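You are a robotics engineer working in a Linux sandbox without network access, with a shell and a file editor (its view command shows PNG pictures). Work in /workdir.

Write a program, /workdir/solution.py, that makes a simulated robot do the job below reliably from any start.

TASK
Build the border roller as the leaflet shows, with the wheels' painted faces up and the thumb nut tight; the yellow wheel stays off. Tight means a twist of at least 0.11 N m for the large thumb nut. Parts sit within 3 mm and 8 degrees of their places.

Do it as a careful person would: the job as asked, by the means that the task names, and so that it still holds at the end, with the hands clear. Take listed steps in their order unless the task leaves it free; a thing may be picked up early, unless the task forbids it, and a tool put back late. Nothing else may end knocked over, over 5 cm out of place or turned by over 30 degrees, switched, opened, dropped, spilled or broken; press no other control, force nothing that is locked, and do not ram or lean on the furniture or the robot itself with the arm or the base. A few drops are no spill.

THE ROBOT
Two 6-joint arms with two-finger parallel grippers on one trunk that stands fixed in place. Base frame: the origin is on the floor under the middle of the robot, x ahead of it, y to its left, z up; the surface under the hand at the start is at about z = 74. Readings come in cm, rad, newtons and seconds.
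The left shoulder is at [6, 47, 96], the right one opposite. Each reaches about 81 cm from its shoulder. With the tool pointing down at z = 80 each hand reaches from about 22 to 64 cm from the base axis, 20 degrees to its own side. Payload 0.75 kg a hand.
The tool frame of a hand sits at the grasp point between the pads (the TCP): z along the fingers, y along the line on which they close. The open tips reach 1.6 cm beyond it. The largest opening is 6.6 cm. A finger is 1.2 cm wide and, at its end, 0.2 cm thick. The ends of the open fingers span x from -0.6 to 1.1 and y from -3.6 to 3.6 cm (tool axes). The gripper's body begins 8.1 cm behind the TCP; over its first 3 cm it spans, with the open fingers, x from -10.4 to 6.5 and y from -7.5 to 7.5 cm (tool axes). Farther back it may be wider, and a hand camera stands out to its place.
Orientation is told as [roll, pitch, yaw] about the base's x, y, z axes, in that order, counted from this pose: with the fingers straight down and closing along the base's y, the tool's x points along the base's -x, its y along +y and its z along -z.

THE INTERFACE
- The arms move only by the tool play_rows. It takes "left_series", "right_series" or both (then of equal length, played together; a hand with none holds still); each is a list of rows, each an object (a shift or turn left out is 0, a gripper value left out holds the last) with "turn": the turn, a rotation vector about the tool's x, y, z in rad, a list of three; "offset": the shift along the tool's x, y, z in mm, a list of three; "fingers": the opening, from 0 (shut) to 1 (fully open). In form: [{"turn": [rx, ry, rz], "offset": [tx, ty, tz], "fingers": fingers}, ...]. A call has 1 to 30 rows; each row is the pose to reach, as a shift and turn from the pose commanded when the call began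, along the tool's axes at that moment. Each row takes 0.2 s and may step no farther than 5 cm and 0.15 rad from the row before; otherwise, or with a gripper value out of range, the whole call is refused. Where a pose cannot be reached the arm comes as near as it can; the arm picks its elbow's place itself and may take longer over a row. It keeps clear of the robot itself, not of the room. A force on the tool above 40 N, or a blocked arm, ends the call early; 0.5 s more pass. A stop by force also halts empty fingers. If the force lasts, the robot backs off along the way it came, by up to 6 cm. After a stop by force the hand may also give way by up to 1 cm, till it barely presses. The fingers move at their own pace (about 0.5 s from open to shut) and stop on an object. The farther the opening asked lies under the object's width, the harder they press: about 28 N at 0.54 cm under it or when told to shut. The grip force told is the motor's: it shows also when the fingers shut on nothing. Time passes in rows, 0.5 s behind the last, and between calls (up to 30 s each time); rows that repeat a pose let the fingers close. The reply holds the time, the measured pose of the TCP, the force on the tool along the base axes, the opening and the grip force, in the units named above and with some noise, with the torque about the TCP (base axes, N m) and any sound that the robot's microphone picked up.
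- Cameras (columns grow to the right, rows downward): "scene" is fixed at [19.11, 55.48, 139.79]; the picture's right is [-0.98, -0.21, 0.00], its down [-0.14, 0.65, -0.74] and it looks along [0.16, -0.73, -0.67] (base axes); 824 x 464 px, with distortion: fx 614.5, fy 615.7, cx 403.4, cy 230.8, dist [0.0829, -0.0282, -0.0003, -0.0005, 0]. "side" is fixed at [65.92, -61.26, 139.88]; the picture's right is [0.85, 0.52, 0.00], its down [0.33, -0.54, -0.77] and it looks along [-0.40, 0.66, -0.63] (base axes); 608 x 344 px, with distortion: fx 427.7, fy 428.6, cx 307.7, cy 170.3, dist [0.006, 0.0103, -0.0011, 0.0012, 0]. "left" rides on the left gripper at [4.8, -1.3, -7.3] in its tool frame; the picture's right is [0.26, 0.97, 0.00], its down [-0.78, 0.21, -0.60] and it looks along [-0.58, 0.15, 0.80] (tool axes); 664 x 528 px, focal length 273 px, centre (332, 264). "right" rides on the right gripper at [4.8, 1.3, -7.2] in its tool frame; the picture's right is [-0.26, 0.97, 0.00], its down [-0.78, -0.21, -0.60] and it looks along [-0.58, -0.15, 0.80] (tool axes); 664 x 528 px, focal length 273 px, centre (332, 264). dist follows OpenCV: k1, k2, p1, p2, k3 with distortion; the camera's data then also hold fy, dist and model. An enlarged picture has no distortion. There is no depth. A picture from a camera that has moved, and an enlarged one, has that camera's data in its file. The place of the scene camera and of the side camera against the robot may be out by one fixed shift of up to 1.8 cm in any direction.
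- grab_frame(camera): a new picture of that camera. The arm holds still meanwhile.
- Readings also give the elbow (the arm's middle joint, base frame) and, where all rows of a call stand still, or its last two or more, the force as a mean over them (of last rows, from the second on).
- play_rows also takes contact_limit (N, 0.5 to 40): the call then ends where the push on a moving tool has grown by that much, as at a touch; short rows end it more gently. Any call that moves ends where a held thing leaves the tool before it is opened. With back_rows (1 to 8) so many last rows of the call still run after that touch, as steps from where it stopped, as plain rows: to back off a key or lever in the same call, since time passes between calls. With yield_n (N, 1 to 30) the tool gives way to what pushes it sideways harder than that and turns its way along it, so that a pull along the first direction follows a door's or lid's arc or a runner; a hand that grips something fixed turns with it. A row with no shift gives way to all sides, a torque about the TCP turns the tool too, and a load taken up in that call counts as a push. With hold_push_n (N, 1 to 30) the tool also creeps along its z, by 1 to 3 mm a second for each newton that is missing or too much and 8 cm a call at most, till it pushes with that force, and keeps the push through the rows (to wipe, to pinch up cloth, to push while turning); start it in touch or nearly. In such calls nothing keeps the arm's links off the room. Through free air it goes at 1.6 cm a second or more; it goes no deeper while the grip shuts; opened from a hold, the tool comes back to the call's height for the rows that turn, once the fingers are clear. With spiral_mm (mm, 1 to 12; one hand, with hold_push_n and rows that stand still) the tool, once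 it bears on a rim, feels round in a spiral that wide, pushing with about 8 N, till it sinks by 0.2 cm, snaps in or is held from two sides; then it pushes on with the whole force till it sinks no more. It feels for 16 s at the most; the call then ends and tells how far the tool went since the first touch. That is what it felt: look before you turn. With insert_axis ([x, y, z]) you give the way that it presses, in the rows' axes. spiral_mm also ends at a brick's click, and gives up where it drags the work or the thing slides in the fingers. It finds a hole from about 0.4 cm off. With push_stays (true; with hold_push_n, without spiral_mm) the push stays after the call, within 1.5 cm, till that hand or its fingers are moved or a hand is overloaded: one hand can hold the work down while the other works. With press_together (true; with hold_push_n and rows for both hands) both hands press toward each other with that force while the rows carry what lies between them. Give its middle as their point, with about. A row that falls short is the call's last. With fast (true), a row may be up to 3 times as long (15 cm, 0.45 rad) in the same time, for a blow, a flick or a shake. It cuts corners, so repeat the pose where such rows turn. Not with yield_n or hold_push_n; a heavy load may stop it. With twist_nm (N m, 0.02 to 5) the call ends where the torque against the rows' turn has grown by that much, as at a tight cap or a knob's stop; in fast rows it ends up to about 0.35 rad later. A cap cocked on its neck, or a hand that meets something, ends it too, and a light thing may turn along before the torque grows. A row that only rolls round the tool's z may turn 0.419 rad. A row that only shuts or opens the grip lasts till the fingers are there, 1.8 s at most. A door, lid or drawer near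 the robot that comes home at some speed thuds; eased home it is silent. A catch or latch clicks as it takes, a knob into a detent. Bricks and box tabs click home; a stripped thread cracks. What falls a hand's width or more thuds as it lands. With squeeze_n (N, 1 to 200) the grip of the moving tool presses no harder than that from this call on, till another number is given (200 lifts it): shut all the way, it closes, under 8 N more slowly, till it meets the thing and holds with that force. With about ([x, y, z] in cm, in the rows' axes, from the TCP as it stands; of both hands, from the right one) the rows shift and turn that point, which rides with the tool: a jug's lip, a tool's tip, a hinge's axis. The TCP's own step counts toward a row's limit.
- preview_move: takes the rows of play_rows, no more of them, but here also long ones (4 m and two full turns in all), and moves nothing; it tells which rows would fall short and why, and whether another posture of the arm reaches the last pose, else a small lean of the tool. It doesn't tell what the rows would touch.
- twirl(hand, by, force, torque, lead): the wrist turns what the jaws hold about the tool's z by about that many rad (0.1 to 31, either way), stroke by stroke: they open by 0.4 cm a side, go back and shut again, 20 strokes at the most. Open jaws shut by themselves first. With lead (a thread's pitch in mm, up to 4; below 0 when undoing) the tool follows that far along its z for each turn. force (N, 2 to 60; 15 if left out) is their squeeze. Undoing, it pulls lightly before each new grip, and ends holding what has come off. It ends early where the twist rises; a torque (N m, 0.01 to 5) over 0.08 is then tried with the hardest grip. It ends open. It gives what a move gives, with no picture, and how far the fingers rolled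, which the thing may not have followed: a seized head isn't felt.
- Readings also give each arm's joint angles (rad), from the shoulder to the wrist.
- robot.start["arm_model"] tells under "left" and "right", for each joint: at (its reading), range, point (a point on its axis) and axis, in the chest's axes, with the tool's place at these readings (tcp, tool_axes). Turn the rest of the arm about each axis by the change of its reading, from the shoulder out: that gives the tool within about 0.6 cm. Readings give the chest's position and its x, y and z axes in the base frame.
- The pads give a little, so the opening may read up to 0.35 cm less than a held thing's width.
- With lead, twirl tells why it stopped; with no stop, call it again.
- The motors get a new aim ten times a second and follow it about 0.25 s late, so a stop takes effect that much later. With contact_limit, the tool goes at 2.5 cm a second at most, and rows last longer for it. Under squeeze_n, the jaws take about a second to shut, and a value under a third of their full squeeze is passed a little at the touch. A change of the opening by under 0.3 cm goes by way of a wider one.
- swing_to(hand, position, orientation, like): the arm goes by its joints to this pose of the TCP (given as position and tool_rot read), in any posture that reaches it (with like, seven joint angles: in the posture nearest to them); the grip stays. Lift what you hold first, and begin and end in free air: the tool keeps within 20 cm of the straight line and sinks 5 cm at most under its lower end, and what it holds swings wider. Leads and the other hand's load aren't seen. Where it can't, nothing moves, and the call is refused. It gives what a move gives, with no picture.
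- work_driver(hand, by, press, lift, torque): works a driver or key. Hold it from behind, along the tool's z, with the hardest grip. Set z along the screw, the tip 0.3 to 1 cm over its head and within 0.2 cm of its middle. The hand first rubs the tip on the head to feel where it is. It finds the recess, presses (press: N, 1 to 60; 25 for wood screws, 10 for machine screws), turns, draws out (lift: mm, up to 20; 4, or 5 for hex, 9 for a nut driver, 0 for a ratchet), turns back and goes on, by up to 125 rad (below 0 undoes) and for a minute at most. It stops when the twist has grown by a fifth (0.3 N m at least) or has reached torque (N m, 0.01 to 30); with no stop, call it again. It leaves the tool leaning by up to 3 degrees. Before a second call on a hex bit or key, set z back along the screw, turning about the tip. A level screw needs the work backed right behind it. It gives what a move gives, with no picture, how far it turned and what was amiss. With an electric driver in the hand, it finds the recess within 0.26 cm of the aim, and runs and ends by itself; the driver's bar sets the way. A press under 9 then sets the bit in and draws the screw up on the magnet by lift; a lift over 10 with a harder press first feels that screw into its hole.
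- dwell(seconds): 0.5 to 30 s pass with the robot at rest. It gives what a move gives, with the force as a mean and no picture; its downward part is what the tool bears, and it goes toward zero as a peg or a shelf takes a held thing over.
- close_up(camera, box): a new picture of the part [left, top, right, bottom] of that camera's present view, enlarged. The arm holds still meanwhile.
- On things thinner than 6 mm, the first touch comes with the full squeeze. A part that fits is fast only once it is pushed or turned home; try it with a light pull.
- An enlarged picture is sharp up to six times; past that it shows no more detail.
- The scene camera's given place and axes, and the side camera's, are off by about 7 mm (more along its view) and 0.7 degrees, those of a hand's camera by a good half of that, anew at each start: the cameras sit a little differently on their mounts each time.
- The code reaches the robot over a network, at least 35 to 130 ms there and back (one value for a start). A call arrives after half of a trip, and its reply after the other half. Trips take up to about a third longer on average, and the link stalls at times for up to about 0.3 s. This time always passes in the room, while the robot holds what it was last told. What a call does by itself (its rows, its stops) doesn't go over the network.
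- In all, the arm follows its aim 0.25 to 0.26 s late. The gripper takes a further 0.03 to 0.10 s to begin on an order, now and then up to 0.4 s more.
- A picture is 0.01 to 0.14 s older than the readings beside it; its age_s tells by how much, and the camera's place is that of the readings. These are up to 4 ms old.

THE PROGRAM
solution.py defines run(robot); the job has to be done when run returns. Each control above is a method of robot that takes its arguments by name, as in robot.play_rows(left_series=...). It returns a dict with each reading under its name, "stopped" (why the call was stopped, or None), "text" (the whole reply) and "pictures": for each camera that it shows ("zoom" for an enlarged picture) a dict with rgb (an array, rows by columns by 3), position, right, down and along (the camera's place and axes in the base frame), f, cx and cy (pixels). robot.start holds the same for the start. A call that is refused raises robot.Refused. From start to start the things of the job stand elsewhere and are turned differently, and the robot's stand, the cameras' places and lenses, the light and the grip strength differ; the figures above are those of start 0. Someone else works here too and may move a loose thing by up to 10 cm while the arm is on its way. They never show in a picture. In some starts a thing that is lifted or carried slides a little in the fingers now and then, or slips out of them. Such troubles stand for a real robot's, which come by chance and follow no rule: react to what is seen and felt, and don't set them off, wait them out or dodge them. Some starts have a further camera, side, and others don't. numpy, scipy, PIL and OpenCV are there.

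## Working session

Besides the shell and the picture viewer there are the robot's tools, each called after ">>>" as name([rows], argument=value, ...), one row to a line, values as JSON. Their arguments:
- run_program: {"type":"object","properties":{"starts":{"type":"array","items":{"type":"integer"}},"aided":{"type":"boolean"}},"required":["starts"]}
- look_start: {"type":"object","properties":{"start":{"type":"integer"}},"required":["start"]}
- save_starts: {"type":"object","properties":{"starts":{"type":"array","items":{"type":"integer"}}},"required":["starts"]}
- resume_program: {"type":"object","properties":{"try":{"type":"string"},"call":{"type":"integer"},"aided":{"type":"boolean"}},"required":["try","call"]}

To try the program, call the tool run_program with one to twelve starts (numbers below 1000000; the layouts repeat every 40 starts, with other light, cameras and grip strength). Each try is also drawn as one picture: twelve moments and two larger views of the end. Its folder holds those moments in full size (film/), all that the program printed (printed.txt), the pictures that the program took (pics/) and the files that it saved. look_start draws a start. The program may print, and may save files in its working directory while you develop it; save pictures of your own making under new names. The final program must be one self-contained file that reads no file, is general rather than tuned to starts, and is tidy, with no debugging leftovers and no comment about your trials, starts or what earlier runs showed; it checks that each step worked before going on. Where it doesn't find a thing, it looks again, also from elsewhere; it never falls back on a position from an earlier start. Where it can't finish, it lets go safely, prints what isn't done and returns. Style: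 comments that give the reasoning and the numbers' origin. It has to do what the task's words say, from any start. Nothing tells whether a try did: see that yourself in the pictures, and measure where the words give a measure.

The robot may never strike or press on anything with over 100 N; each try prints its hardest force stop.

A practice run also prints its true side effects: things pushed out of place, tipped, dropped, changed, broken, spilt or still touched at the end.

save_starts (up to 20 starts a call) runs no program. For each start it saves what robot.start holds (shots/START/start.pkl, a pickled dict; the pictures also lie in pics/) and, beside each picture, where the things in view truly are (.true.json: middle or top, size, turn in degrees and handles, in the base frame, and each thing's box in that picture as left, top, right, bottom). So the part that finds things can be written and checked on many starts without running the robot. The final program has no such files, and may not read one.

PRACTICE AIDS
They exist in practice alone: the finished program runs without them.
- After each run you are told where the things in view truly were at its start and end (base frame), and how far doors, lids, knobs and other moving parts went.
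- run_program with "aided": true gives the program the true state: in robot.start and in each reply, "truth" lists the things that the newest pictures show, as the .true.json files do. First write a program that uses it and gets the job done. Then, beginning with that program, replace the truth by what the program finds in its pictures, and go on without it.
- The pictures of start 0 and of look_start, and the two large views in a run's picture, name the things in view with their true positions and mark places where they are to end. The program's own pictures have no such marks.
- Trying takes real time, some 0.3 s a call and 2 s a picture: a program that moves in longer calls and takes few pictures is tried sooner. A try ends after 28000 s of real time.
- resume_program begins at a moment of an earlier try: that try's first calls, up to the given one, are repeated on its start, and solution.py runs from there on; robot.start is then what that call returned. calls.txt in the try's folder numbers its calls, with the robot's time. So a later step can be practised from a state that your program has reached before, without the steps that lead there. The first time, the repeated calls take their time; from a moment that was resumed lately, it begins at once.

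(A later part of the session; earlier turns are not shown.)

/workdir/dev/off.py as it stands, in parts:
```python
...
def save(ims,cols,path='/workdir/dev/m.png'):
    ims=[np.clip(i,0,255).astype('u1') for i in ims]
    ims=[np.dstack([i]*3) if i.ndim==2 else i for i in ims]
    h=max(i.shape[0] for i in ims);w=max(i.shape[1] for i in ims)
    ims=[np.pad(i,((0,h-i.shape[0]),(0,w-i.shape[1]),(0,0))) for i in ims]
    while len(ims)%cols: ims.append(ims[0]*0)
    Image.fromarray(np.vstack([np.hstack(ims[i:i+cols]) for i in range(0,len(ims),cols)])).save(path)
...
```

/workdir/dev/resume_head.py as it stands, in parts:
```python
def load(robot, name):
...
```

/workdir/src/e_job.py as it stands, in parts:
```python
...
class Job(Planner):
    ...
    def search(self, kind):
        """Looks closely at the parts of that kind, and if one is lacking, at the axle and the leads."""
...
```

```bash
cd /workdir; sed -n 1290,1665p solution.py
```

```text
        """Looks whether the part is still within `reach` of its place, and notes where."""
        centre = arm.look(part.p, part.shape.radius + reach + 0.5).locate(part, reach)
        if centre is None:
            raise Setback(f"the {part.kind} part is not where or as it was")
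        part.p = centre

    def find_work(self, view, reach):
        """Finds the handle by the widest face that shows from above: the last wheel's, or
        else the handle's head."""
        count = self.built // 2 * 2
        expected = at(self.handle.p, stack_height(count))
        centre, _, match = view.fit(STACKED_WHEEL if count else HEAD, expected, reach)
        if match < 0.42:
            raise Setback("the handle is not where it was")
        self.handle.p = at(centre, AXLE.height)

    def look_down(self, arm, R):
        """A view straight down the axle, with the tool upright at the yaw of R."""
        R = attitude(yaw_of(R))
        p = self.handle.p - R @ view_offset(arm)
        self.go_over(arm, p + UP, R)
        arm.move(p, R)
        return arm.look(self.handle.p, 3.0)

    def find_tip(self, arm, R):
        """The axle's tip is small, so the work under it is found first."""
        view = self.look_down(arm, R)
        with self.trying(arm, arm.p, arm.R):
            self.find_work(view, 1.5)
            tip, _, match = view.fit(AXLE, self.handle.p, 0.3)
            if match < 0.3:
                raise Setback("the axle's tip is not to be seen")
        self.handle.p = tip

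    def next_is_on(self, arm, R):
        """Whether the next part sits round the axle at its height, a wheel with its paint up.
        From above, the height shows only in the size, to about 0.3 cm."""
        kind = ORDER[self.built]
        expected = at(self.handle.p, NUT_SEATED + 0.4 if kind == "nut" else stack_height(self.built + 1))
        view = self.look_down(arm, R)
        centre, match = view.fit_level(STACKED[kind], expected, 0.8)
        return match > 0.4 and view.kind_at(SHAPES[kind], centre) == kind

    def find_in_hand(self, arm, shape, expected):
        """The middle of the held part's top face and its axis, in the tool's frame."""
        centre, axis = arm.p + arm.R @ expected[0], arm.R @ expected[1]
        view = arm.look(centre, shape.radius + 0.9)
        # Edges behind the part can lead a wide search astray, so a narrow one competes with it.
        fits = [view.fit(shape, centre, 0.7 * share, 0.6 * share, 0.3 * share, axis) for share in (0.15, 0.45, 1)]
        centre, axis, match = max(fits, key=lambda fit: fit[2])
        found = arm.R.T @ (centre - arm.p), arm.R.T @ axis
        if match < 0.5:
            raise Setback("the part does not sit well in the fingers")
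        self.load = self.load._replace(hold=found)
        return found

    def find_way(self, arm):
        """Looks across the handle's far end, 2.8 cm wide, for its heading."""
        step = np.radians(0.5)
        turns = step * np.arange(-40, 41)
        points = at(self.handle.p, 1.2) + np.linspace(12, 16, 9)[:, None, None] * heading(self.handle.way + turns)
        brown = np.median(hue_distance(arm.look().sample(points), BROWN), axis=0) < 0.2
        # The floor beyond the table's edge is brown too: the stretch nearest the middle counts.
        stretches = ndimage.label(brown)[0]
        across = turns[stretches == stretches[np.argmin(np.abs(turns) + ~brown)]]
        if not 2 < step * len(across) * HOLD_AT < 4:
            raise Setback("the handle's far end is not where it was")
        self.handle.way += across.mean()

    def find_nut(self, arm, height, reach):
        """The middle of the nut's top, on the axle. The work gives a little in the hand that
        holds it, so its place is noted anew."""
        expected = at(self.handle.p, height)
        top, match = arm.look(expected, NUT.radius + reach + 0.4).fit_level(NUT, expected, reach)
        if match < 0.5:
            raise Setback("the nut is not on the axle")
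        self.handle.p = at(top, AXLE.height)
        return top

    # ---- handling

    def close_on(self, arm, shape, p, R):
        """Comes down to p in ever shorter steps, each of which corrects the last, and grips."""
        for height in (1.8, 0.7):
            arm.move(above(p, height), R)
        arm.settle(p, R)
        if np.linalg.norm(arm.p - p) > 0.5:
            raise Setback("the fingers do not get to the part")
        grip(arm, shape)

    def approach(self, arm, thing, R):
        """Comes down over the thing with open fingers, finding it from afar and from near."""
        offset, back = grip_offset(thing.shape, R), draw_back(R)
        self.go_over(arm, thing.p + offset + TRAVEL_HEIGHT * back, R, jaw_opening(thing.shape))
        if thing is self.handle:
            self.find_work(arm.look(at(thing.p, stack_height(self.built)), 5.0), 2.0)
            arm.move(thing.p + offset + 5.5 * UP + AXLE.height * back, R)
            self.find_work(arm.look(at(thing.p, stack_height(self.built)), 3.5), 0.8)
        elif not thing.shape.rims:    # it has just been examined
            self.go_over(arm, thing.p + offset, R)
            arm.move(above(thing.p + offset, 4.5), R)
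        else:
            self.find_part(arm, thing, 2.0)
            if back.any():
                self.go_over(arm, thing.p + offset, R)
            arm.move(above(thing.p + offset, 3.5), R)
            self.find_part(arm, thing, 0.8)

    def pick(self, arm, thing, R):
        """Grips the thing. Returns its hold: its top's middle and its axis in the tool's frame."""
        offset = grip_offset(thing.shape, R)
        with self.trying(arm, thing.p + offset, R):
            self.approach(arm, thing, R)
            # The robot keeps off its platform by its own readings, which are some millimetres
            # out. Right next to it, the 1.2 cm wide fingers may have to grip off the middle.
            for shy in (0, 0.15, 0.3):
                p = thing.p + offset + (shy, 0, 0)
                if arm.reaches(p - (0.1, 0, 0), R):
                    break
            else:
                raise Setback(f"the fingers cannot get at the {thing.kind} part")
            self.close_on(arm, thing.shape, p, R)
        self.load = Load(arm, thing, (arm.R.T @ (thing.p - arm.p), arm.R.T @ UP), R)
        return self.load.hold

    def upright(self, hold, R):
        """The tool axes nearest to R with which the held part stands upright."""
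        return rot(np.cross(R @ hold[1], UP)) @ R

    def bring(self, arm, hold, top, R, **options):
        """Moves the held thing's top to that point. Returns how far it is off."""
        arm.move(top - R @ hold[0], R, **options)
        return arm.p + arm.R @ hold[0] - top

    def let_go(self, arm):
        self.load = None
        arm.jaws(arm.width + 1.8)
        self.rise(arm)

    def set_down(self, spot, R):
        """Sets the load down. The handle travels low, but over the parts even when the arm sags."""
        arm, thing, hold, _ = self.load
        top = at(spot, thing.shape.height)
        if thing is self.handle:
            self.bring(arm, hold, at(arm.p + arm.R @ hold[0], AXLE.height + 4.5), arm.R, pace=1.0)
            self.bring(arm, hold, top + 4.5 * UP, R, pace=1.5)
        else:
            self.go_over(arm, top - R @ hold[0], R)
        R = self.upright(hold, R)
        for height in (3.5, 2.6, 1.7, 0.8, -0.1):
            miss = self.bring(arm, hold, above(top, height), R, learn=height > 0)
            if thing is self.handle and miss[2] > 0.6:    # its axle has slid down in the fingers
                break
        thing.p = at(top + miss, thing.shape.height)
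        self.let_go(arm)

    def shift(self, carry):
        """Takes the handle or a part to another spot on the table."""
        self.pick(carry.arm, carry.thing, carry.pick_R)
        self.set_down(carry.spot, carry.put_R)
        if carry.thing.lie != "upright":
            self.look_after(carry)

    def look_after(self, carry):
        """Looks how a tumbled part lies after the carry. On its edge, its top face is on the
        side that the hand has turned it to."""
        part = carry.thing
        self.parts.remove(part)
        found = self.examine(part.kind, carry.spot)
        if found is None:
            raise Setback(f"the {part.kind} part did not stay where it was put")
        top = carry.put_R @ carry.pick_R.T @ (-UP if part.lie == "flipped" else heading(part.way))
        if found.lie == "on edge" and heading(found.way) @ top < -0.5:
            found.way += np.pi

    def tip(self, carry):
        """Stands a part on its edge or lays it down, and looks how it lies then."""
        arm, part, R = carry.arm, carry.thing, carry.put_R
        top, up = self.pick(arm, part, carry.pick_R)
        if arm.width < 2 * part.shape.radius - 0.6:
            raise Setback(f"the {part.kind} part has turned in the fingers")
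        p = carry.spot - R @ (top - part.shape.height / 2 * up)
        self.go_over(arm, p, R)
        for height in (2.0, 0.8, 0):
            arm.move(above(p, height), R, learn=height > 0)
        self.let_go(arm)
        self.look_after(carry)

    def enter(self, R):
        """Brings the load's hole over the axle's tip and lowers it. Returns the tool's axes
        if it went on, and None if it came to rest on the tip."""
        arm, part, hold, _ = self.load
        self.find_tip(arm, R)
        entry = self.handle.p + part.shape.height * UP
        self.bring(arm, hold, entry + 2.2 * UP, self.upright(hold, R))
        hold = self.find_in_hand(arm, part.shape, hold)
        R = self.upright(hold, R)
        for height in (1.3, 0.8, 0.4):
            self.bring(arm, hold, entry + height * UP, R)
        for depth in (0.0, 0.3, 0.6) if part.kind == "nut" else (0.5, 1.0):
            self.bring(arm, hold, entry - depth * UP, R, pace=0.5, learn=False)
        # A part that rests on the tip holds the hand up, or else gives way in the fingers.
        hold = self.find_in_hand(arm, part.shape, hold)
        sunk = entry[2] - (arm.p + arm.R @ hold[0])[2]
        return R if sunk > (NUT_LEAD_IN if part.kind == "nut" else depth) / 2 else None

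    def thread(self, carry):
        """Puts a part on the axle: a ring down to the stack, the nut down to the thread."""
        arm, part = carry.arm, carry.thing
        hold = self.pick(arm, part, carry.pick_R)
        self.rise(arm)
        self.find_in_hand(arm, part.shape, hold)
        for _ in range(3):
            R = self.enter(carry.put_R)
            if R is not None:
                break
        else:
            raise Setback(f"the {part.kind} part does not go over the axle")
        hold, self.load = self.load.hold, None      # the axle holds it now
        if part.kind != "nut":
            seat = at(self.handle.p, stack_height(self.built + 1) + 0.2)
            for depth, pace in ((1.8, 0.5), (2.6, 0.5), (AXLE.height, 1.5)):
                top = np.maximum(self.handle.p + (part.shape.height - depth) * UP, seat)
                miss = self.bring(arm, hold, top, R, pace=pace, learn=False)
                if miss[2] > 0.7 or top[2] == seat[2]:
                    break
        self.let_go(arm)
        self.parts.remove(part)
        if not self.next_is_on(arm, R):
            raise Setback(f"the {part.kind} part is not on the axle")
        self.built += 1

    def hold_handle(self, arm):
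        """Grips the handle's far end, so that the work cannot turn along with the nut."""
        handle = self.handle
        lean = self.hold_costs(arm, handle.p, handle.way).argmin()
        p, R = (values[lean] for values in hold_poses(handle.p, handle.way))
        self.go_over(arm, p + TRAVEL_HEIGHT * draw_back(R), R, OPENING)
        self.find_way(arm)
        p, R = (values[lean] for values in hold_poses(handle.p, handle.way))
        self.go_over(arm, p, R)
        arm.move(p + 4 * UP, R)
        self.close_on(arm, GRIP, p, R)
        arm.relax()
        self.holder = arm

    def reach_nut(self, arm):
        """Comes down from free air until the open fingers stand round the nut."""
        R = attitude(arm.outward(self.handle.p) + STROKE)
        self.go_over(arm, self.handle.p, R, jaw_opening(NUT))
        top = self.find_nut(arm, NUT_SEATED + 0.3, 1.2)
        for height in (2.5, 1.0, 0.3):
            arm.move(top + (NUT_GRIP + height) * UP, R)
        return top

    def grip_nut(self, arm, top, squeeze):
        """Rolls the open fingers back and grips the nut afresh. Returns where its top is."""
        arm.relax()
        arm.roll_to(-STROKE, 0.4)
        top = self.find_nut(arm, top[2] - TABLE, 0.6)
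        arm.settle(top + NUT_GRIP * UP, attitude(yaw_of(arm.R)))
        arm.relax()
        grip(arm, NUT, squeeze_n=squeeze)
        return top

    def run_down(self, arm):
        """Turns the nut stroke by stroke until the twist rises. The grip is light, but firm
        enough for twice the twist that ends the stroke."""
        top = self.reach_nut(arm)
        for _ in range(12):
            last, top = top, self.grip_nut(arm, top, 20)
            if top[2] > last[2] - 0.03 and top[2] - TABLE > NUT_SEATED + 0.3:
                # The thread has not taken yet: bear on it with a few newtons.
                arm.move(arm.p - 0.15 * UP, learn=False)
            free = arm.roll_to(STROKE, 0.3, twist_nm=0.1)
            if arm.width < NUT.radius:
                raise Setback("the fingers slipped off the nut")
            arm.jaws(jaw_opening(NUT))
            if not free:
                return
        raise Setback("the nut does not run down")

    def tighten(self, arm):
        """Turns the nut in small steps with the hardest grip. Returns whether it is tight."""
        top = self.grip_nut(arm, self.reach_nut(arm), 200)
        twists = [0.0, 0.0]
        if top[2] - TABLE < NUT_SEATED + 0.4:
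            for step in range(1, 25):
                if not arm.roll_to(-STROKE + 0.03 * step, 0.1):
                    break
                twists.append(arm.twist)
                if (twists[-1] > TWIST_MOST or min(twists[-2:]) > TWIST_AIM
                        or sum(twist > TWIST_ENOUGH for twist in twists) > 5):
                    break
        arm.jaws(jaw_opening(NUT))
        return twists[-1] > TWIST_MOST or max(map(min, twists, twists[1:])) > TWIST_ENOUGH

    def screw(self):
        """One hand holds the handle while the other runs the nut down and tightens it."""
        costs = self.screw_costs(self.handle.p, self.handle.way)
        if costs.min() >= IMPOSSIBLE:
            raise Trouble("the handle lies where it cannot be held while the nut is turned")
        arm = self.arms[costs.argmin()]
        self.hold_handle(self.other_arm(arm))
        for _ in range(4):
            self.run_down(arm)
            self.tight = self.tighten(arm)
            if self.tight:
                return
        raise Setback("the nut does not come tight")

    def free_hands(self):
        """Puts a load back where it was picked, lets go of all else, and gets the hands into free air."""
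        if self.load and self.load.arm.width > 0.3:
            self.set_down(self.load.thing.p, self.load.R)
        self.load = None
        for arm in sorted(self.busy, key=lambda arm: arm is self.holder):
            arm.jaws(arm.width + 1.8, squeeze_n=200)
            self.rise(arm)
            arm.anchor()
            if self.holder:
                self.park(arm)
        self.holder = None

    def build(self):
        """From wherever the work stands to its end."""
        self.take_stock(wary=self.surveys > 0)
        for _ in range(3):
            carry = self.handle_carry() if stack_height(self.built) < AXLE.tips else None
            if carry is None:
                break
            self.shift(carry)
            self.take_stock()    # the handle may have turned in the grip, or brushed a part
        relays = 0
        while self.built < len(ORDER):
            if not any(part.kind == ORDER[self.built] for part in self.parts):
                self.take_stock(wary=True)
            if not any(part.kind == ORDER[self.built] for part in self.parts):
                raise Trouble(f"the {ORDER[self.built]} part is not to be seen")
            carry = self.next_carry()
            if carry.cost >= IMPOSSIBLE or relays > 7:
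                raise Trouble(f"the {carry.thing.kind} part cannot be brought to the axle")
            if carry.spot is None:
                self.thread(carry)
                relays = 0
            else:
                (self.tip if carry.tips else self.shift)(carry)
                relays += 1
        self.screw()


def run(robot):
    job = Job(robot)
    for _ in range(ATTEMPTS):
        try:
            job.free_hands()
            job.build()
            break
        except (Setback, robot.Refused, ValueError) as setback:    # the last: a search that comes up empty
            print(f"Looking again: {setback}.")
        except Trouble as trouble:
            print(f"Giving up: {trouble}.")
            break
    for _ in range(3):
        try:
            job.free_hands()
            for arm in list(job.busy):
                job.park(arm)
            break
        except (Setback, Trouble, robot.Refused) as setback:
            print(f"While clearing the hands: {setback}.")
    if job.tight:
        print("The roller is built and its nut is tight.")
    else:
        steps = [f"putting on the {kind} part" for kind in ORDER[job.built:]] + ["tightening the nut"]
        print(f"Not done: {', '.join(steps)}.")
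```

```bash
cd /workdir; cat runs/039_start217/pics/445_zoom.json | head -c 600; echo; cat > dev/stacksheet.py <<'E'
import sys,glob,re,json
import numpy as np
from PIL import Image, ImageDraw
run=sys.argv[1]
ds=sorted(glob.glob(f'runs/{run}_start*'))
S=96; cols=16
sheet=Image.new('RGB',(cols*S,len(ds)*S))
for r,d in enumerate(ds):
    ps=sorted(glob.glob(d+'/pics/*_zoom.png'),key=lambda p:int(re.search(r'/(\d+)_[a-z]+\.png',p).group(1)))
    info=[json.load(open(p[:-4]+'.json')) for p in ps]
    out=[]
    for p,j in zip(ps,info):
        z=j['position'][2]; al=j['along']
        # tool upright, camera ~11 cm over the axle's tip
        if 93.5<z<98 and abs(al[2]+0.8)<0.08: out.append((p,np.array(j['position'][:2])))
    ref=np.median([xy for _,xy in out],axis=0)
    out=[p for p,xy in out if np.linalg.norm(xy-ref)<3.0]
    for c,p in enumerate(out[-cols:]):
        im=Image.open(p).convert('RGB').resize((S,S))
        if c==0: ImageDraw.Draw(im).text((2,2),d.split('start')[1],fill=(255,255,0))
        sheet.paste(im,(c*S,r*S))
sheet.save('dev/stacksheet.png')
E
python3 dev/stacksheet.py 039
```

```text
{"position": [26.93, -0.78, 92.66], "right": [-0.9892, -0.1456, -0.0191], "down": [-0.1263, 0.7774, 0.6162], "along": [-0.0748, 0.6119, -0.7874], "f": 1133.9, "cx": 334.1, "cy": 386.6, "age_s": 0.03}
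```

>>> run_program(starts=[232,234,237,239,244,245,249,251,261,265,267,271])

```text
start 232: the program ran to its end; ended at 959 s after 593 calls; force stops 0; side effects: none; picture: runs/040_start232/film.png
truly, at the start (base frame, cm): roller handle middle [34.6, 5.4, 79.1], turned -119.0 degrees; black spacer middle [44.0, 13.2, 74.4], turned 105.0 degrees; blue wave wheel middle [22.0, 15.6, 74.8], turned 3.0 degrees; black spacer middle [27.4, -17.5, 74.4], turned -29.0 degrees; green tree wheel middle [29.1, -9.2, 74.8], turned 116.0 degrees; black spacer middle [50.3, 8.7, 74.4], turned 70.0 degrees; red hill wheel middle [39.6, 22.3, 74.8], turned -149.0 degrees; large thumb nut middle [23.8, 8.6, 74.7], turned 61.0 degrees; red globe segment middle [30.6, -25.3, 79.9], turned -90.0 degrees; blue globe segment middle [22.4, -25.3, 79.9], turned -90.0 degrees; green globe segment middle [38.8, -25.3, 79.9], turned -90.0 degrees; yellow road wheel middle [45.7, -2.0, 74.8], turned -129.0 degrees; drying board middle [34.7, -25.0, 74.9], turned -90.0 degrees; purple globe segment middle [47.0, -25.3, 79.9], turned -90.0 degrees; globe pillar middle [38.2, -35.5, 84.0], turned -180.0 degrees; leaflet middle [65.4, 0.8, 87.3], turned -92.0 degrees
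truly, at the end (base frame, cm): roller handle middle [33.1, -4.0, 79.1], turned -30.0 degrees; black spacer middle [26.2, -0.1, 76.2], turned 149.0 degrees; blue wave wheel middle [26.2, 0.0, 77.4], turned 46.0 degrees; black spacer middle [26.2, -0.1, 81.0], turned -91.0 degrees; green tree wheel middle [26.2, -0.1, 79.8], turned 144.0 degrees; red hill wheel middle [26.2, -0.1, 82.2], turned -151.0 degrees; large thumb nut middle [26.2, -0.1, 83.8], turned -128.0 degrees; red globe segment middle [30.6, -25.3, 79.9], turned -90.0 degrees; blue globe segment middle [22.4, -25.3, 79.9], turned -90.0 degrees; green globe segment middle [38.8, -25.3, 79.9], turned -90.0 degrees; globe pillar middle [38.2, -35.5, 84.0], turned -180.0 degrees; south cap middle [24.7, -38.0, 79.3], turned -90.0 degrees; drying board middle [34.7, -25.0, 74.9], turned -90.0 degrees; purple globe segment middle [47.0, -25.3, 79.9], turned -90.0 degrees; weighted globe foot middle [34.7, -50.0, 75.7], turned -90.0 degrees; model hut middle [38.8, 52.8, 75.3], turned 180.0 degrees
Looking again: the nut part is not where or as it was.
Looking again: the left arm did not arrive (stopped in row 8 (left hand): the held thing left the tool; the commanded pose is now the measured one).
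Looking again: the nut part is not where or as it was.
The roller is built and its nut is tight.

start 234: the program ran to its end; ended at 611 s after 421 calls; force stops 0; side effects: none; picture: runs/040_start234/film.png
truly, at the start (base frame, cm): roller handle middle [36.0, -1.1, 79.1], turned -172.0 degrees; black spacer middle [30.9, 9.9, 74.4], turned -82.0 degrees; blue wave wheel middle [54.3, 14.0, 74.8], turned -29.0 degrees; black spacer middle [43.4, 5.9, 74.4], turned -56.0 degrees; green tree wheel middle [38.5, -9.9, 74.8], turned -61.0 degrees; black spacer middle [45.0, -18.2, 74.4], turned -69.0 degrees; red hill wheel middle [34.7, 19.3, 74.8], turned -151.0 degrees; large thumb nut middle [43.0, 20.1, 74.7], turned 18.0 degrees; blue globe segment middle [27.4, -30.3, 79.9], turned -90.0 degrees; red globe segment middle [35.6, -30.3, 79.9], turned -90.0 degrees; green globe segment middle [43.8, -30.3, 79.9], turned -90.0 degrees; yellow road wheel middle [50.7, -7.0, 74.8], turned -129.0 degrees; drying board middle [39.7, -30.0, 74.9], turned -90.0 degrees; model hut middle [43.8, 47.8, 75.3], turned 180.0 degrees; leaflet middle [72.5, 4.0, 87.3], turned -88.0 degrees; purple globe segment middle [52.0, -30.3, 79.9], turned -90.0 degrees
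truly, at the end (base frame, cm): roller handle middle [27.2, -8.3, 79.1], turned -85.0 degrees; black spacer middle [26.4, -0.3, 81.0], turned -172.0 degrees; blue wave wheel middle [26.4, -0.4, 77.4], turned -134.0 degrees; black spacer middle [26.4, -0.3, 78.6], turned -147.0 degrees; green tree wheel middle [26.4, -0.4, 79.8], turned -77.0 degrees; black spacer middle [26.4, -0.4, 76.2], turned -158.0 degrees; red hill wheel middle [26.4, -0.4, 82.2], turned -136.0 degrees; large thumb nut middle [26.4, -0.4, 83.8], turned 18.0 degrees; blue globe segment middle [27.4, -30.3, 79.9], turned -90.0 degrees; red globe segment middle [35.6, -30.3, 79.9], turned -90.0 degrees; green globe segment middle [43.8, -30.3, 79.9], turned -90.0 degrees; south cap middle [29.7, -43.0, 79.3], turned -90.0 degrees; drying board middle [39.7, -30.0, 74.9], turned -90.0 degrees; globe pillar middle [43.2, -40.5, 84.0], turned 180.0 degrees; purple globe segment middle [52.0, -30.3, 79.9], turned -90.0 degrees; model hut middle [43.8, 47.8, 75.3], turned 180.0 degrees
The roller is built and its nut is tight.

start 237: the program ran to its end; ended at 703 s after 462 calls; force stops 0; side effects: none; picture: runs/040_start237/film.png
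truly, at the start (base frame, cm): roller handle middle [46.3, 10.0, 79.1], turned -145.0 degrees; black spacer middle [59.9, 15.7, 74.4], turned 45.0 degrees; blue wave wheel middle [50.0, 22.9, 74.8], turned 73.0 degrees; black spacer middle [40.6, 27.5, 74.4], turned 100.0 degrees; green tree wheel middle [40.2, -5.3, 74.8], turned 74.0 degrees; black spacer middle [54.4, 28.9, 74.4], turned 170.0 degrees; red hill wheel middle [61.9, 31.5, 74.8], turned -35.0 degrees; large thumb nut middle [40.6, 21.0, 74.7], turned -109.0 degrees; blue globe segment middle [37.4, -20.3, 79.9], turned -90.0 degrees; red globe segment middle [45.6, -20.3, 79.9], turned -90.0 degrees; green globe segment middle [53.8, -20.3, 79.9], turned -90.0 degrees; drying board middle [49.7, -20.0, 74.9], turned -90.0 degrees; south cap middle [39.7, -33.0, 79.3], turned -90.0 degrees; purple globe segment middle [62.0, -20.3, 79.9], turned -90.0 degrees; yellow road wheel middle [60.7, 3.0, 74.8], turned -129.0 degrees; globe pillar middle [53.2, -30.5, 84.0], turned -180.0 degrees
truly, at the end (base frame, cm): roller handle middle [32.6, 7.2, 79.1], turned 98.0 degrees; black spacer middle [33.7, -0.7, 81.0], turned 86.0 degrees; blue wave wheel middle [33.8, -0.7, 77.4], turned 119.0 degrees; black spacer middle [33.7, -0.7, 76.2], turned 143.0 degrees; green tree wheel middle [33.7, -0.6, 79.8], turned -48.0 degrees; black spacer middle [33.8, -0.7, 78.6], turned -144.0 degrees; red hill wheel middle [33.7, -0.6, 82.2], turned 9.0 degrees; large thumb nut middle [33.7, -0.7, 83.8], turned -79.0 degrees; blue globe segment middle [37.4, -20.3, 79.9], turned -90.0 degrees; south cap middle [39.7, -33.0, 79.3], turned -90.0 degrees; red globe segment middle [45.6, -20.3, 79.9], turned -90.0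 degrees; globe pillar middle [53.2, -30.5, 84.0], turned -180.0 degrees; green globe segment middle [53.8, -20.3, 79.9], turned -90.0 degrees; drying board middle [49.7, -20.0, 74.9], turned -90.0 degrees; weighted globe foot middle [49.7, -45.0, 75.7], turned -90.0 degrees
Looking again: the left arm did not arrive (stopped in row 8 (left hand): the held thing left the tool; the commanded pose is now the measured one).
The roller is built and its nut is tight.

start 239: the program ran to its end; ended at 597 s after 425 calls; force stops 0; side effects: none; picture: runs/040_start239/film.png
truly, at the start (base frame, cm): roller handle middle [34.1, 2.0, 79.1], turned -167.0 degrees; black spacer middle [43.9, 22.9, 74.4], turned -43.0 degrees; blue wave wheel middle [28.1, 20.3, 74.8], turned 9.0 degrees; black spacer middle [38.5, 17.4, 74.4], turned -80.0 degrees; green tree wheel middle [39.0, -15.8, 74.8], turned 104.0 degrees; black spacer middle [51.3, -0.3, 74.4], turned 121.0 degrees; red hill wheel middle [53.4, 8.2, 74.8], turned -53.0 degrees; large thumb nut middle [33.4, 11.0, 74.7], turned 48.0 degrees; red globe segment middle [35.6, -30.3, 79.9], turned -90.0 degrees; blue globe segment middle [27.4, -30.3, 79.9], turned -90.0 degrees; green globe segment middle [43.8, -30.3, 79.9], turned -90.0 degrees; yellow road wheel middle [50.7, -7.0, 74.8], turned -129.0 degrees; drying board middle [39.7, -30.0, 74.9], turned -90.0 degrees; purple globe segment middle [52.0, -30.3, 79.9], turned -90.0 degrees; globe pillar middle [43.2, -40.5, 84.0], turned 180.0 degrees; south cap middle [29.7, -43.0, 79.3], turned -90.0 degrees
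truly, at the end (base frame, cm): roller handle middle [27.6, -7.8, 79.1], turned -77.0 degrees; black spacer middle [25.8, 0.0, 76.2], turned -16.0 degrees; blue wave wheel middle [25.8, 0.0, 77.4], turned 23.0 degrees; black spacer middle [25.8, 0.0, 78.6], turned -171.0 degrees; green tree wheel middle [25.8, 0.0, 79.8], turned 74.0 degrees; black spacer middle [25.8, 0.0, 81.0], turned -151.0 degrees; red hill wheel middle [25.8, 0.0, 82.2], turned -40.0 degrees; large thumb nut middle [25.8, 0.0, 83.8], turned 45.0 degrees; blue globe segment middle [27.4, -30.3, 79.9], turned -90.0 degrees; red globe segment middle [35.6, -30.3, 79.9], turned -90.0 degrees; green globe segment middle [43.8, -30.3, 79.9], turned -90.0 degrees; south cap middle [29.7, -43.0, 79.3], turned -90.0 degrees; drying board middle [39.7, -30.0, 74.9], turned -90.0 degrees; globe pillar middle [43.2, -40.5, 84.0], turned 180.0 degrees; purple globe segment middle [52.0, -30.3, 79.9], turned -90.0 degrees; model hut middle [43.8, 47.8, 75.3], turned 180.0 degrees
The roller is built and its nut is tight.

start 244: the program ran to its end; ended at 604 s after 428 calls; force stops 0; side effects: none; picture: runs/040_start244/film.png
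truly, at the start (base frame, cm): roller handle middle [40.5, -11.7, 79.1], turned -167.0 degrees; black spacer middle [33.1, 15.0, 74.4], turned -75.0 degrees; blue wave wheel middle [46.2, 11.4, 74.8], turned -49.0 degrees; black spacer middle [35.7, 4.6, 74.4], turned 93.0 degrees; green tree wheel middle [35.7, -27.4, 74.8], turned 41.0 degrees; black spacer middle [49.3, -21.2, 74.4], turned -173.0 degrees; red hill wheel middle [39.4, -0.7, 74.8], turned 0.0 degrees; large thumb nut middle [34.6, -19.2, 74.7], turned 150.0 degrees; blue globe segment middle [32.4, -40.3, 79.9], turned -90.0 degrees; red globe segment middle [40.6, -40.3, 79.9], turned -90.0 degrees; green globe segment middle [48.8, -40.3, 79.9], turned -90.0 degrees; yellow road wheel middle [55.7, -17.0, 74.8], turned -129.0 degrees; drying board middle [44.7, -40.0, 74.9], turned -90.0 degrees; purple globe segment middle [57.0, -40.3, 79.9], turned -90.0 degrees; globe pillar middle [48.2, -50.5, 84.0], turned 180.0 degrees; south cap middle [34.7, -53.0, 79.3], turned -90.0 degrees
truly, at the end (base frame, cm): roller handle middle [28.7, -7.0, 79.1], turned -98.0 degrees; black spacer middle [29.7, 0.9, 78.6], turned -50.0 degrees; blue wave wheel middle [29.7, 0.9, 77.4], turned -22.0 degrees; black spacer middle [29.7, 0.9, 81.0], turned -158.0 degrees; green tree wheel middle [29.7, 0.9, 79.8], turned 39.0 degrees; black spacer middle [29.7, 0.9, 76.2], turned 152.0 degrees; red hill wheel middle [29.7, 0.9, 82.2], turned -123.0 degrees; large thumb nut middle [29.7, 0.9, 83.8], turned 114.0 degrees; blue globe segment middle [32.4, -40.3, 79.9], turned -90.0 degrees; red globe segment middle [40.6, -40.3, 79.9], turned -90.0 degrees; green globe segment middle [48.8, -40.3, 79.9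], turned -90.0 degrees; drying board middle [44.7, -40.0, 74.9], turned -90.0 degrees; model hut middle [48.8, 37.8, 75.3], turned 180.0 degrees; south cap middle [34.7, -53.0, 79.3], turned -90.0 degrees; long sand layer middle [44.0, 47.4, 74.5], turned -90.0 degrees; lighthouse tower middle [50.8, 43.4, 76.2], turned -175.0 degrees
The roller is built and its nut is tight.

start 245: the program ran to its end; ended at 656 s after 429 calls; force stops 0; side effects: none; picture: runs/040_start245/film.png
truly, at the start (base frame, cm): roller handle middle [45.4, 28.1, 79.1], turned 78.0 degrees; black spacer middle [32.6, -2.9, 74.4], turned -81.0 degrees; blue wave wheel middle [36.6, 23.9, 74.8], turned 73.0 degrees; black spacer middle [44.4, 13.7, 74.4], turned -39.0 degrees; green tree wheel middle [32.7, -15.1, 74.8], turned 56.0 degrees; black spacer middle [19.9, -3.8, 74.4], turned 137.0 degrees; red hill wheel middle [29.9, 12.7, 74.8], turned 133.0 degrees; large thumb nut middle [29.0, 3.3, 74.7], turned -81.0 degrees; model hut middle [38.8, 52.8, 75.3], turned 180.0 degrees; lighthouse tower middle [40.8, 58.4, 76.2], turned -175.0 degrees; yellow road wheel middle [45.7, -2.0, 74.8], turned -129.0 degrees; model fir middle [46.8, 60.4, 75.9], turned 180.0 degrees; red globe segment middle [30.6, -25.3, 79.9], turned -90.0 degrees; blue globe segment middle [22.4, -25.3, 79.9], turned -90.0 degrees; long sand layer middle [34.0, 62.4, 74.5], turned -90.0 degrees; green globe segment middle [38.8, -25.3, 79.9], turned -90.0 degrees
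truly, at the end (base frame, cm): roller handle middle [35.5, 9.5, 79.1], turned 77.0 degrees; black spacer middle [33.8, 1.7, 81.0], turned -173.0 degrees; blue wave wheel middle [33.8, 1.7, 77.4], turned 117.0 degrees; black spacer middle [33.8, 1.7, 76.2], turned 5.0 degrees; green tree wheel middle [33.8, 1.7, 79.8], turned -94.0 degrees; red hill wheel middle [33.8, 1.7, 82.2], turned -152.0 degrees; large thumb nut middle [33.8, 1.7, 83.8], turned -68.0 degrees; red globe segment middle [30.6, -25.3, 79.9], turned -90.0 degrees; blue globe segment middle [22.4, -25.3, 79.9], turned -90.0 degrees; green globe segment middle [38.8, -25.3, 79.9], turned -90.0 degrees; globe pillar middle [38.2, -35.5, 84.0], turned 180.0 degrees; south cap middle [24.7, -38.0, 79.3], turned -90.0 degrees; drying board middle [34.7, -25.0, 74.9], turned -90.0 degrees; purple globe segment middle [47.0, -25.3, 79.9], turned -90.0 degrees; weighted globe foot middle [34.7, -50.0, 75.7], turned -90.0 degrees; model hut middle [38.8, 52.8, 75.3], turned 180.0 degrees
The roller is built and its nut is tight.

start 249: the program ran to its end; ended at 648 s after 467 calls; force stops 0; side effects: none; picture: runs/040_start249/film.png
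truly, at the start (base frame, cm): roller handle middle [49.2, 12.1, 79.1], turned 178.0 degrees; black spacer middle [35.4, 14.7, 74.4], turned 26.0 degrees; blue wave wheel middle [45.5, 20.2, 74.8], turned 68.0 degrees; black spacer middle [36.2, 35.5, 74.4], turned 174.0 degrees; green tree wheel middle [53.6, -11.2, 74.8], turned 166.0 degrees; black spacer middle [61.8, 19.6, 74.4], turned 36.0 degrees; red hill wheel middle [59.6, 27.5, 74.8], turned -44.0 degrees; large thumb nut middle [34.9, 21.9, 74.7], turned -29.0 degrees; blue globe segment middle [37.4, -20.3, 79.9], turned -90.0 degrees; red globe segment middle [45.6, -20.3, 79.9], turned -90.0 degrees; green globe segment middle [53.8, -20.3, 79.9], turned -90.0 degrees; drying board middle [49.7, -20.0, 74.9], turned -90.0 degrees; yellow road wheel middle [60.7, 3.0, 74.8], turned -129.0 degrees; south cap middle [39.7, -33.0, 79.3], turned -90.0 degrees; purple globe segment middle [62.0, -20.3, 79.9], turned -90.0 degrees; globe pillar middle [53.2, -30.5, 84.0], turned 180.0 degrees
truly, at the end (base frame, cm): roller handle middle [37.6, 6.7, 79.1], turned 62.0 degrees; black spacer middle [34.0, -0.4, 78.6], turned 72.0 degrees; blue wave wheel middle [34.0, -0.4, 77.4], turned 117.0 degrees; black spacer middle [34.0, -0.4, 76.2], turned -138.0 degrees; green tree wheel middle [34.0, -0.4, 79.8], turned -27.0 degrees; black spacer middle [34.0, -0.3, 81.0], turned 102.0 degrees; red hill wheel middle [34.0, -0.4, 82.2], turned 1.0 degrees; large thumb nut middle [34.0, -0.3, 83.8], turned 54.0 degrees; blue globe segment middle [37.4, -20.3, 79.9], turned -90.0 degrees; south cap middle [39.7, -33.0, 79.3], turned -90.0 degrees; red globe segment middle [45.6, -20.3, 79.9], turned -90.0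 degrees; globe pillar middle [53.2, -30.5, 84.0], turned 180.0 degrees; green globe segment middle [53.8, -20.3, 79.9], turned -90.0 degrees; drying board middle [49.7, -20.0, 74.9], turned -90.0 degrees; weighted globe foot middle [49.7, -45.0, 75.7], turned -90.0 degrees
The roller is built and its nut is tight.

start 251: the program ran to its end; ended at 606 s after 426 calls; force stops 0; side effects: none; picture: runs/040_start251/film.png
truly, at the start (base frame, cm): roller handle middle [45.4, 8.0, 79.1], turned -179.0 degrees; black spacer middle [45.6, 17.9, 74.4], turned 51.0 degrees; blue wave wheel middle [52.4, 26.6, 74.8], turned 4.0 degrees; black spacer middle [35.8, 14.4, 74.4], turned -63.0 degrees; green tree wheel middle [52.3, -3.2, 74.8], turned 176.0 degrees; black spacer middle [49.1, 13.5, 74.4], turned 149.0 degrees; red hill wheel middle [38.3, 30.8, 74.8], turned -6.0 degrees; large thumb nut middle [58.9, 10.8, 74.7], turned -38.0 degrees; blue globe segment middle [37.4, -20.3, 79.9], turned -90.0 degrees; red globe segment middle [45.6, -20.3, 79.9], turned -90.0 degrees; green globe segment middle [53.8, -20.3, 79.9], turned -90.0 degrees; drying board middle [49.7, -20.0, 74.9], turned -90.0 degrees; yellow road wheel middle [60.7, 3.0, 74.8], turned -129.0 degrees; south cap middle [39.7, -33.0, 79.3], turned -90.0 degrees; purple globe segment middle [62.0, -20.3, 79.9], turned -90.0 degrees; globe pillar middle [53.2, -30.5, 84.0], turned -180.0 degrees
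truly, at the end (base frame, cm): roller handle middle [37.2, 7.5, 79.1], turned 61.0 degrees; black spacer middle [33.3, 0.4, 76.2], turned 94.0 degrees; blue wave wheel middle [33.4, 0.5, 77.4], turned 49.0 degrees; black spacer middle [33.4, 0.5, 78.6], turned -34.0 degrees; green tree wheel middle [33.4, 0.5, 79.8], turned 116.0 degrees; black spacer middle [33.4, 0.5, 81.0], turned -165.0 degrees; red hill wheel middle [33.4, 0.5, 82.2], turned 36.0 degrees; large thumb nut middle [33.3, 0.5, 83.8], turned 4.0 degrees; blue globe segment middle [37.4, -20.3, 79.9], turned -90.0 degrees; south cap middle [39.7, -33.0, 79.3], turned -90.0 degrees; red globe segment middle [45.6, -20.3, 79.9], turned -90.0 degrees; globe pillar middle [53.2, -30.5, 84.0], turned -180.0 degrees; green globe segment middle [53.8, -20.3, 79.9], turned -90.0 degrees; drying board middle [49.7, -20.0, 74.9], turned -90.0 degrees; weighted globe foot middle [49.7, -45.0, 75.7], turned -90.0 degrees
The roller is built and its nut is tight.

start 261: the program ran to its end; ended at 706 s after 479 calls; force stops 0; side effects: none; picture: runs/040_start261/film.png
truly, at the start (base frame, cm): roller handle middle [38.0, 2.3, 79.1], turned -170.0 degrees; black spacer middle [50.7, -16.8, 74.4], turned -17.0 degrees; blue wave wheel middle [53.9, 24.6, 74.8], turned 102.0 degrees; black spacer middle [41.6, -5.2, 74.4], turned -47.0 degrees; green tree wheel middle [57.7, 7.5, 74.8], turned 172.0 degrees; black spacer middle [40.8, -9.2, 74.4], turned 89.0 degrees; red hill wheel middle [32.8, 13.4, 74.8], turned -6.0 degrees; large thumb nut middle [40.4, 19.0, 74.7], turned -129.0 degrees; blue globe segment middle [32.4, -25.3, 79.9], turned -90.0 degrees; red globe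 segment middle [40.6, -25.3, 79.9], turned -90.0 degrees; green globe segment middle [48.8, -25.3, 79.9], turned -90.0 degrees; yellow road wheel middle [55.7, -2.0, 74.8], turned -129.0 degrees; drying board middle [44.7, -25.0, 74.9], turned -90.0 degrees
truly, at the end (base frame, cm): roller handle middle [34.2, 5.4, 79.1], turned 43.0 degrees; black spacer middle [28.4, -0.1, 81.0], turned -123.0 degrees; blue wave wheel middle [28.4, 0.0, 77.4], turned 135.0 degrees; black spacer middle [28.4, -0.1, 78.6], turned -107.0 degrees; green tree wheel middle [28.4, -0.1, 79.8], turned -158.0 degrees; black spacer middle [28.4, 0.0, 76.2], turned 45.0 degrees; red hill wheel middle [28.4, 0.0, 82.2], turned 22.0 degrees; large thumb nut middle [28.4, 0.0, 83.8], turned -85.0 degrees; blue globe segment middle [32.4, -25.3, 79.9], turned -90.0 degrees; red globe segment middle [40.6, -25.3, 79.9], turned -90.0 degrees; south cap middle [34.7, -38.0, 79.3], turned -90.0 degrees; green globe segment middle [48.8, -25.3, 79.9], turned -90.0 degrees; globe pillar middle [48.2, -35.5, 84.0], turned -180.0 degrees; drying board middle [44.7, -25.0, 74.9], turned -90.0 degrees; purple globe segment middle [57.0, -25.3, 79.9], turned -90.0 degrees; weighted globe foot middle [44.7, -50.0, 75.7], turned -90.0 degrees
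The roller is built and its nut is tight.

start 265: the program ran to its end; ended at 630 s after 420 calls; force stops 0; side effects: none; picture: runs/040_start265/film.png
truly, at the start (base frame, cm): roller handle middle [41.2, -1.4, 79.1], turned -165.0 degrees; black spacer middle [38.3, 8.3, 74.4], turned 23.0 degrees; blue wave wheel middle [58.1, 3.4, 74.8], turned -16.0 degrees; black spacer middle [52.0, 16.1, 74.4], turned 121.0 degrees; green tree wheel middle [58.6, 11.9, 74.8], turned 149.0 degrees; black spacer middle [38.8, -20.4, 74.4], turned -3.0 degrees; red hill wheel middle [36.6, 16.7, 74.8], turned -66.0 degrees; large thumb nut middle [48.8, 7.8, 74.7], turned 172.0 degrees; blue globe segment middle [32.4, -30.3, 79.9], turned -90.0 degrees; red globe segment middle [40.6, -30.3, 79.9], turned -90.0 degrees; green globe segment middle [48.8, -30.3, 79.9], turned -90.0 degrees; yellow road wheel middle [55.7, -7.0, 74.8], turned -129.0 degrees; drying board middle [44.7, -30.0, 74.9], turned -90.0 degrees; purple globe segment middle [57.0, -30.3, 79.9], turned -90.0 degrees; globe pillar middle [48.2, -40.5, 84.0], turned -180.0 degrees; south cap middle [34.7, -43.0, 79.3], turned -90.0 degrees
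truly, at the end (base frame, cm): roller handle middle [29.9, -8.0, 79.1], turned -91.0 degrees; black spacer middle [29.9, 0.0, 76.2], turned -22.0 degrees; blue wave wheel middle [29.9, 0.0, 77.4], turned -127.0 degrees; black spacer middle [29.9, 0.0, 78.6], turned 173.0 degrees; green tree wheel middle [29.9, 0.0, 79.8], turned 173.0 degrees; black spacer middle [29.9, 0.0, 81.0], turned -93.0 degrees; red hill wheel middle [29.9, 0.0, 82.2], turned -21.0 degrees; large thumb nut middle [30.0, 0.0, 83.8], turned -155.0 degrees; blue globe segment middle [32.4, -30.3, 79.9], turned -90.0 degrees; red globe segment middle [40.6, -30.3, 79.9], turned -90.0 degrees; south cap middle [34.7, -43.0, 79.3], turned -90.0 degrees; green globe segment middle [48.8, -30.3, 79.9], turned -90.0 degrees; drying board middle [44.7, -30.0, 74.9], turned -90.0 degrees; globe pillar middle [48.2, -40.5, 84.0], turned -180.0 degrees; purple globe segment middle [57.0, -30.3, 79.9], turned -90.0 degrees; model hut middle [48.8, 47.8, 75.3], turned 180.0 degrees
The roller is built and its nut is tight.

start 267: the program ran to its end; ended at 782 s after 499 calls; force stops 0; side effects: none; picture: runs/040_start267/film.png
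truly, at the start (base frame, cm): roller handle middle [34.4, 12.0, 79.1], turned 89.0 degrees; black spacer middle [48.0, 2.3, 74.4], turned -62.0 degrees; blue wave wheel middle [36.3, -9.2, 74.8], turned 105.0 degrees; black spacer middle [40.8, 3.7, 74.4], turned -116.0 degrees; green tree wheel middle [27.7, -17.3, 74.8], turned 149.0 degrees; black spacer middle [26.8, -10.3, 74.4], turned 71.0 degrees; red hill wheel middle [24.3, 13.2, 74.8], turned -45.0 degrees; large thumb nut middle [18.8, -9.9, 74.7], turned -130.0 degrees; model hut middle [38.8, 42.8, 75.3], turned 180.0 degrees; yellow road wheel middle [45.7, -12.0, 74.8], turned -129.0 degrees; red globe segment middle [30.6, -35.3, 79.9], turned -90.0 degrees; blue globe segment middle [22.4, -35.3, 79.9], turned -90.0 degrees; leaflet middle [64.2, -4.7, 87.3], turned -86.0 degrees; lighthouse tower middle [40.8, 48.4, 76.2], turned -175.0 degrees; green globe segment middle [38.8, -35.3, 79.9], turned -90.0 degrees; drying board middle [34.7, -35.0, 74.9], turned -90.0 degrees
truly, at the end (base frame, cm): roller handle middle [30.5, 8.0, 79.1], turned 27.0 degrees; black spacer middle [23.4, 4.4, 81.0], turned -160.0 degrees; blue wave wheel middle [23.4, 4.4, 77.4], turned -115.0 degrees; black spacer middle [23.4, 4.4, 76.2], turned 134.0 degrees; green tree wheel middle [23.4, 4.4, 79.8], turned 40.0 degrees; black spacer middle [23.4, 4.4, 78.6], turned 65.0 degrees; red hill wheel middle [23.4, 4.4, 82.2], turned -155.0 degrees; large thumb nut middle [23.4, 4.4, 83.8], turned 33.0 degrees; red globe segment middle [30.6, -35.3, 79.9], turned -90.0 degrees; blue globe segment middle [22.4, -35.3, 79.9], turned -90.0 degrees; green globe segment middle [38.8, -35.3, 79.9], turned -90.0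 degrees; drying board middle [34.7, -35.0, 74.9], turned -90.0 degrees; purple globe segment middle [47.0, -35.3, 79.9], turned -90.0 degrees; globe pillar middle [38.2, -45.5, 84.0], turned 180.0 degrees; south cap middle [24.7, -48.0, 79.3], turned -90.0 degrees; model hut middle [38.8, 42.8, 75.3], turned 180.0 degrees
Looking again: the left arm did not arrive (stopped in row 7 (left hand): the held thing left the tool; the commanded pose is now the measured one).
The roller is built and its nut is tight.

start 271: the program ran to its end; ended at 657 s after 445 calls; force stops 0; side effects: none; picture: runs/040_start271/film.png
truly, at the start (base frame, cm): roller handle middle [33.3, -10.1, 79.1], turned -101.0 degrees; black spacer middle [24.9, 6.3, 74.4], turned -46.0 degrees; blue wave wheel middle [25.0, 16.9, 74.8], turned -131.0 degrees; black spacer middle [20.9, -1.6, 74.4], turned 3.0 degrees; green tree wheel middle [47.4, 13.6, 74.8], turned 15.0 degrees; black spacer middle [48.0, -17.8, 74.4], turned 86.0 degrees; red hill wheel middle [36.2, 24.7, 74.8], turned 6.0 degrees; large thumb nut middle [49.9, 4.1, 74.7], turned 125.0 degrees; yellow road wheel middle [45.7, -7.0, 74.8], turned -129.0 degrees; red globe segment middle [30.6, -30.3, 79.9], turned -90.0 degrees; green globe segment middle [38.8, -30.3, 79.9], turned -90.0 degrees; blue globe segment middle [22.4, -30.3, 79.9], turned -90.0 degrees; purple globe segment middle [47.0, -30.3, 79.9], turned -90.0 degrees; model hut middle [38.8, 47.8, 75.3], turned 180.0 degrees; drying board middle [34.7, -30.0, 74.9], turned -90.0 degrees; leaflet middle [66.2, 0.9, 87.3], turned -89.0 degrees
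truly, at the end (base frame, cm): roller handle middle [32.7, -7.8, 79.1], turned -102.0 degrees; black spacer middle [34.3, 0.0, 81.0], turned 132.0 degrees; blue wave wheel middle [34.3, 0.0, 77.4], turned -88.0 degrees; black spacer middle [34.3, 0.0, 78.6], turned 168.0 degrees; green tree wheel middle [34.3, 0.0, 79.8], turned 75.0 degrees; black spacer middle [34.3, 0.0, 76.2], turned -3.0 degrees; red hill wheel middle [34.3, 0.0, 82.2], turned 50.0 degrees; large thumb nut middle [34.3, 0.0, 83.8], turned -175.0 degrees; red globe segment middle [30.6, -30.3, 79.9], turned -90.0 degrees; blue globe segment middle [22.4, -30.3, 79.9], turned -90.0 degrees; green globe segment middle [38.8, -30.3, 79.9], turned -90.0 degrees; globe pillar middle [38.2, -40.5, 84.0], turned -180.0 degrees; drying board middle [34.7, -30.0, 74.9], turned -90.0 degrees; south cap middle [24.7, -43.0, 79.3], turned -90.0 degrees; purple globe segment middle [47.0, -30.3, 79.9], turned -90.0 degrees; model hut middle [38.8, 47.8, 75.3], turned 180.0 degrees
The roller is built and its nut is tight.
```

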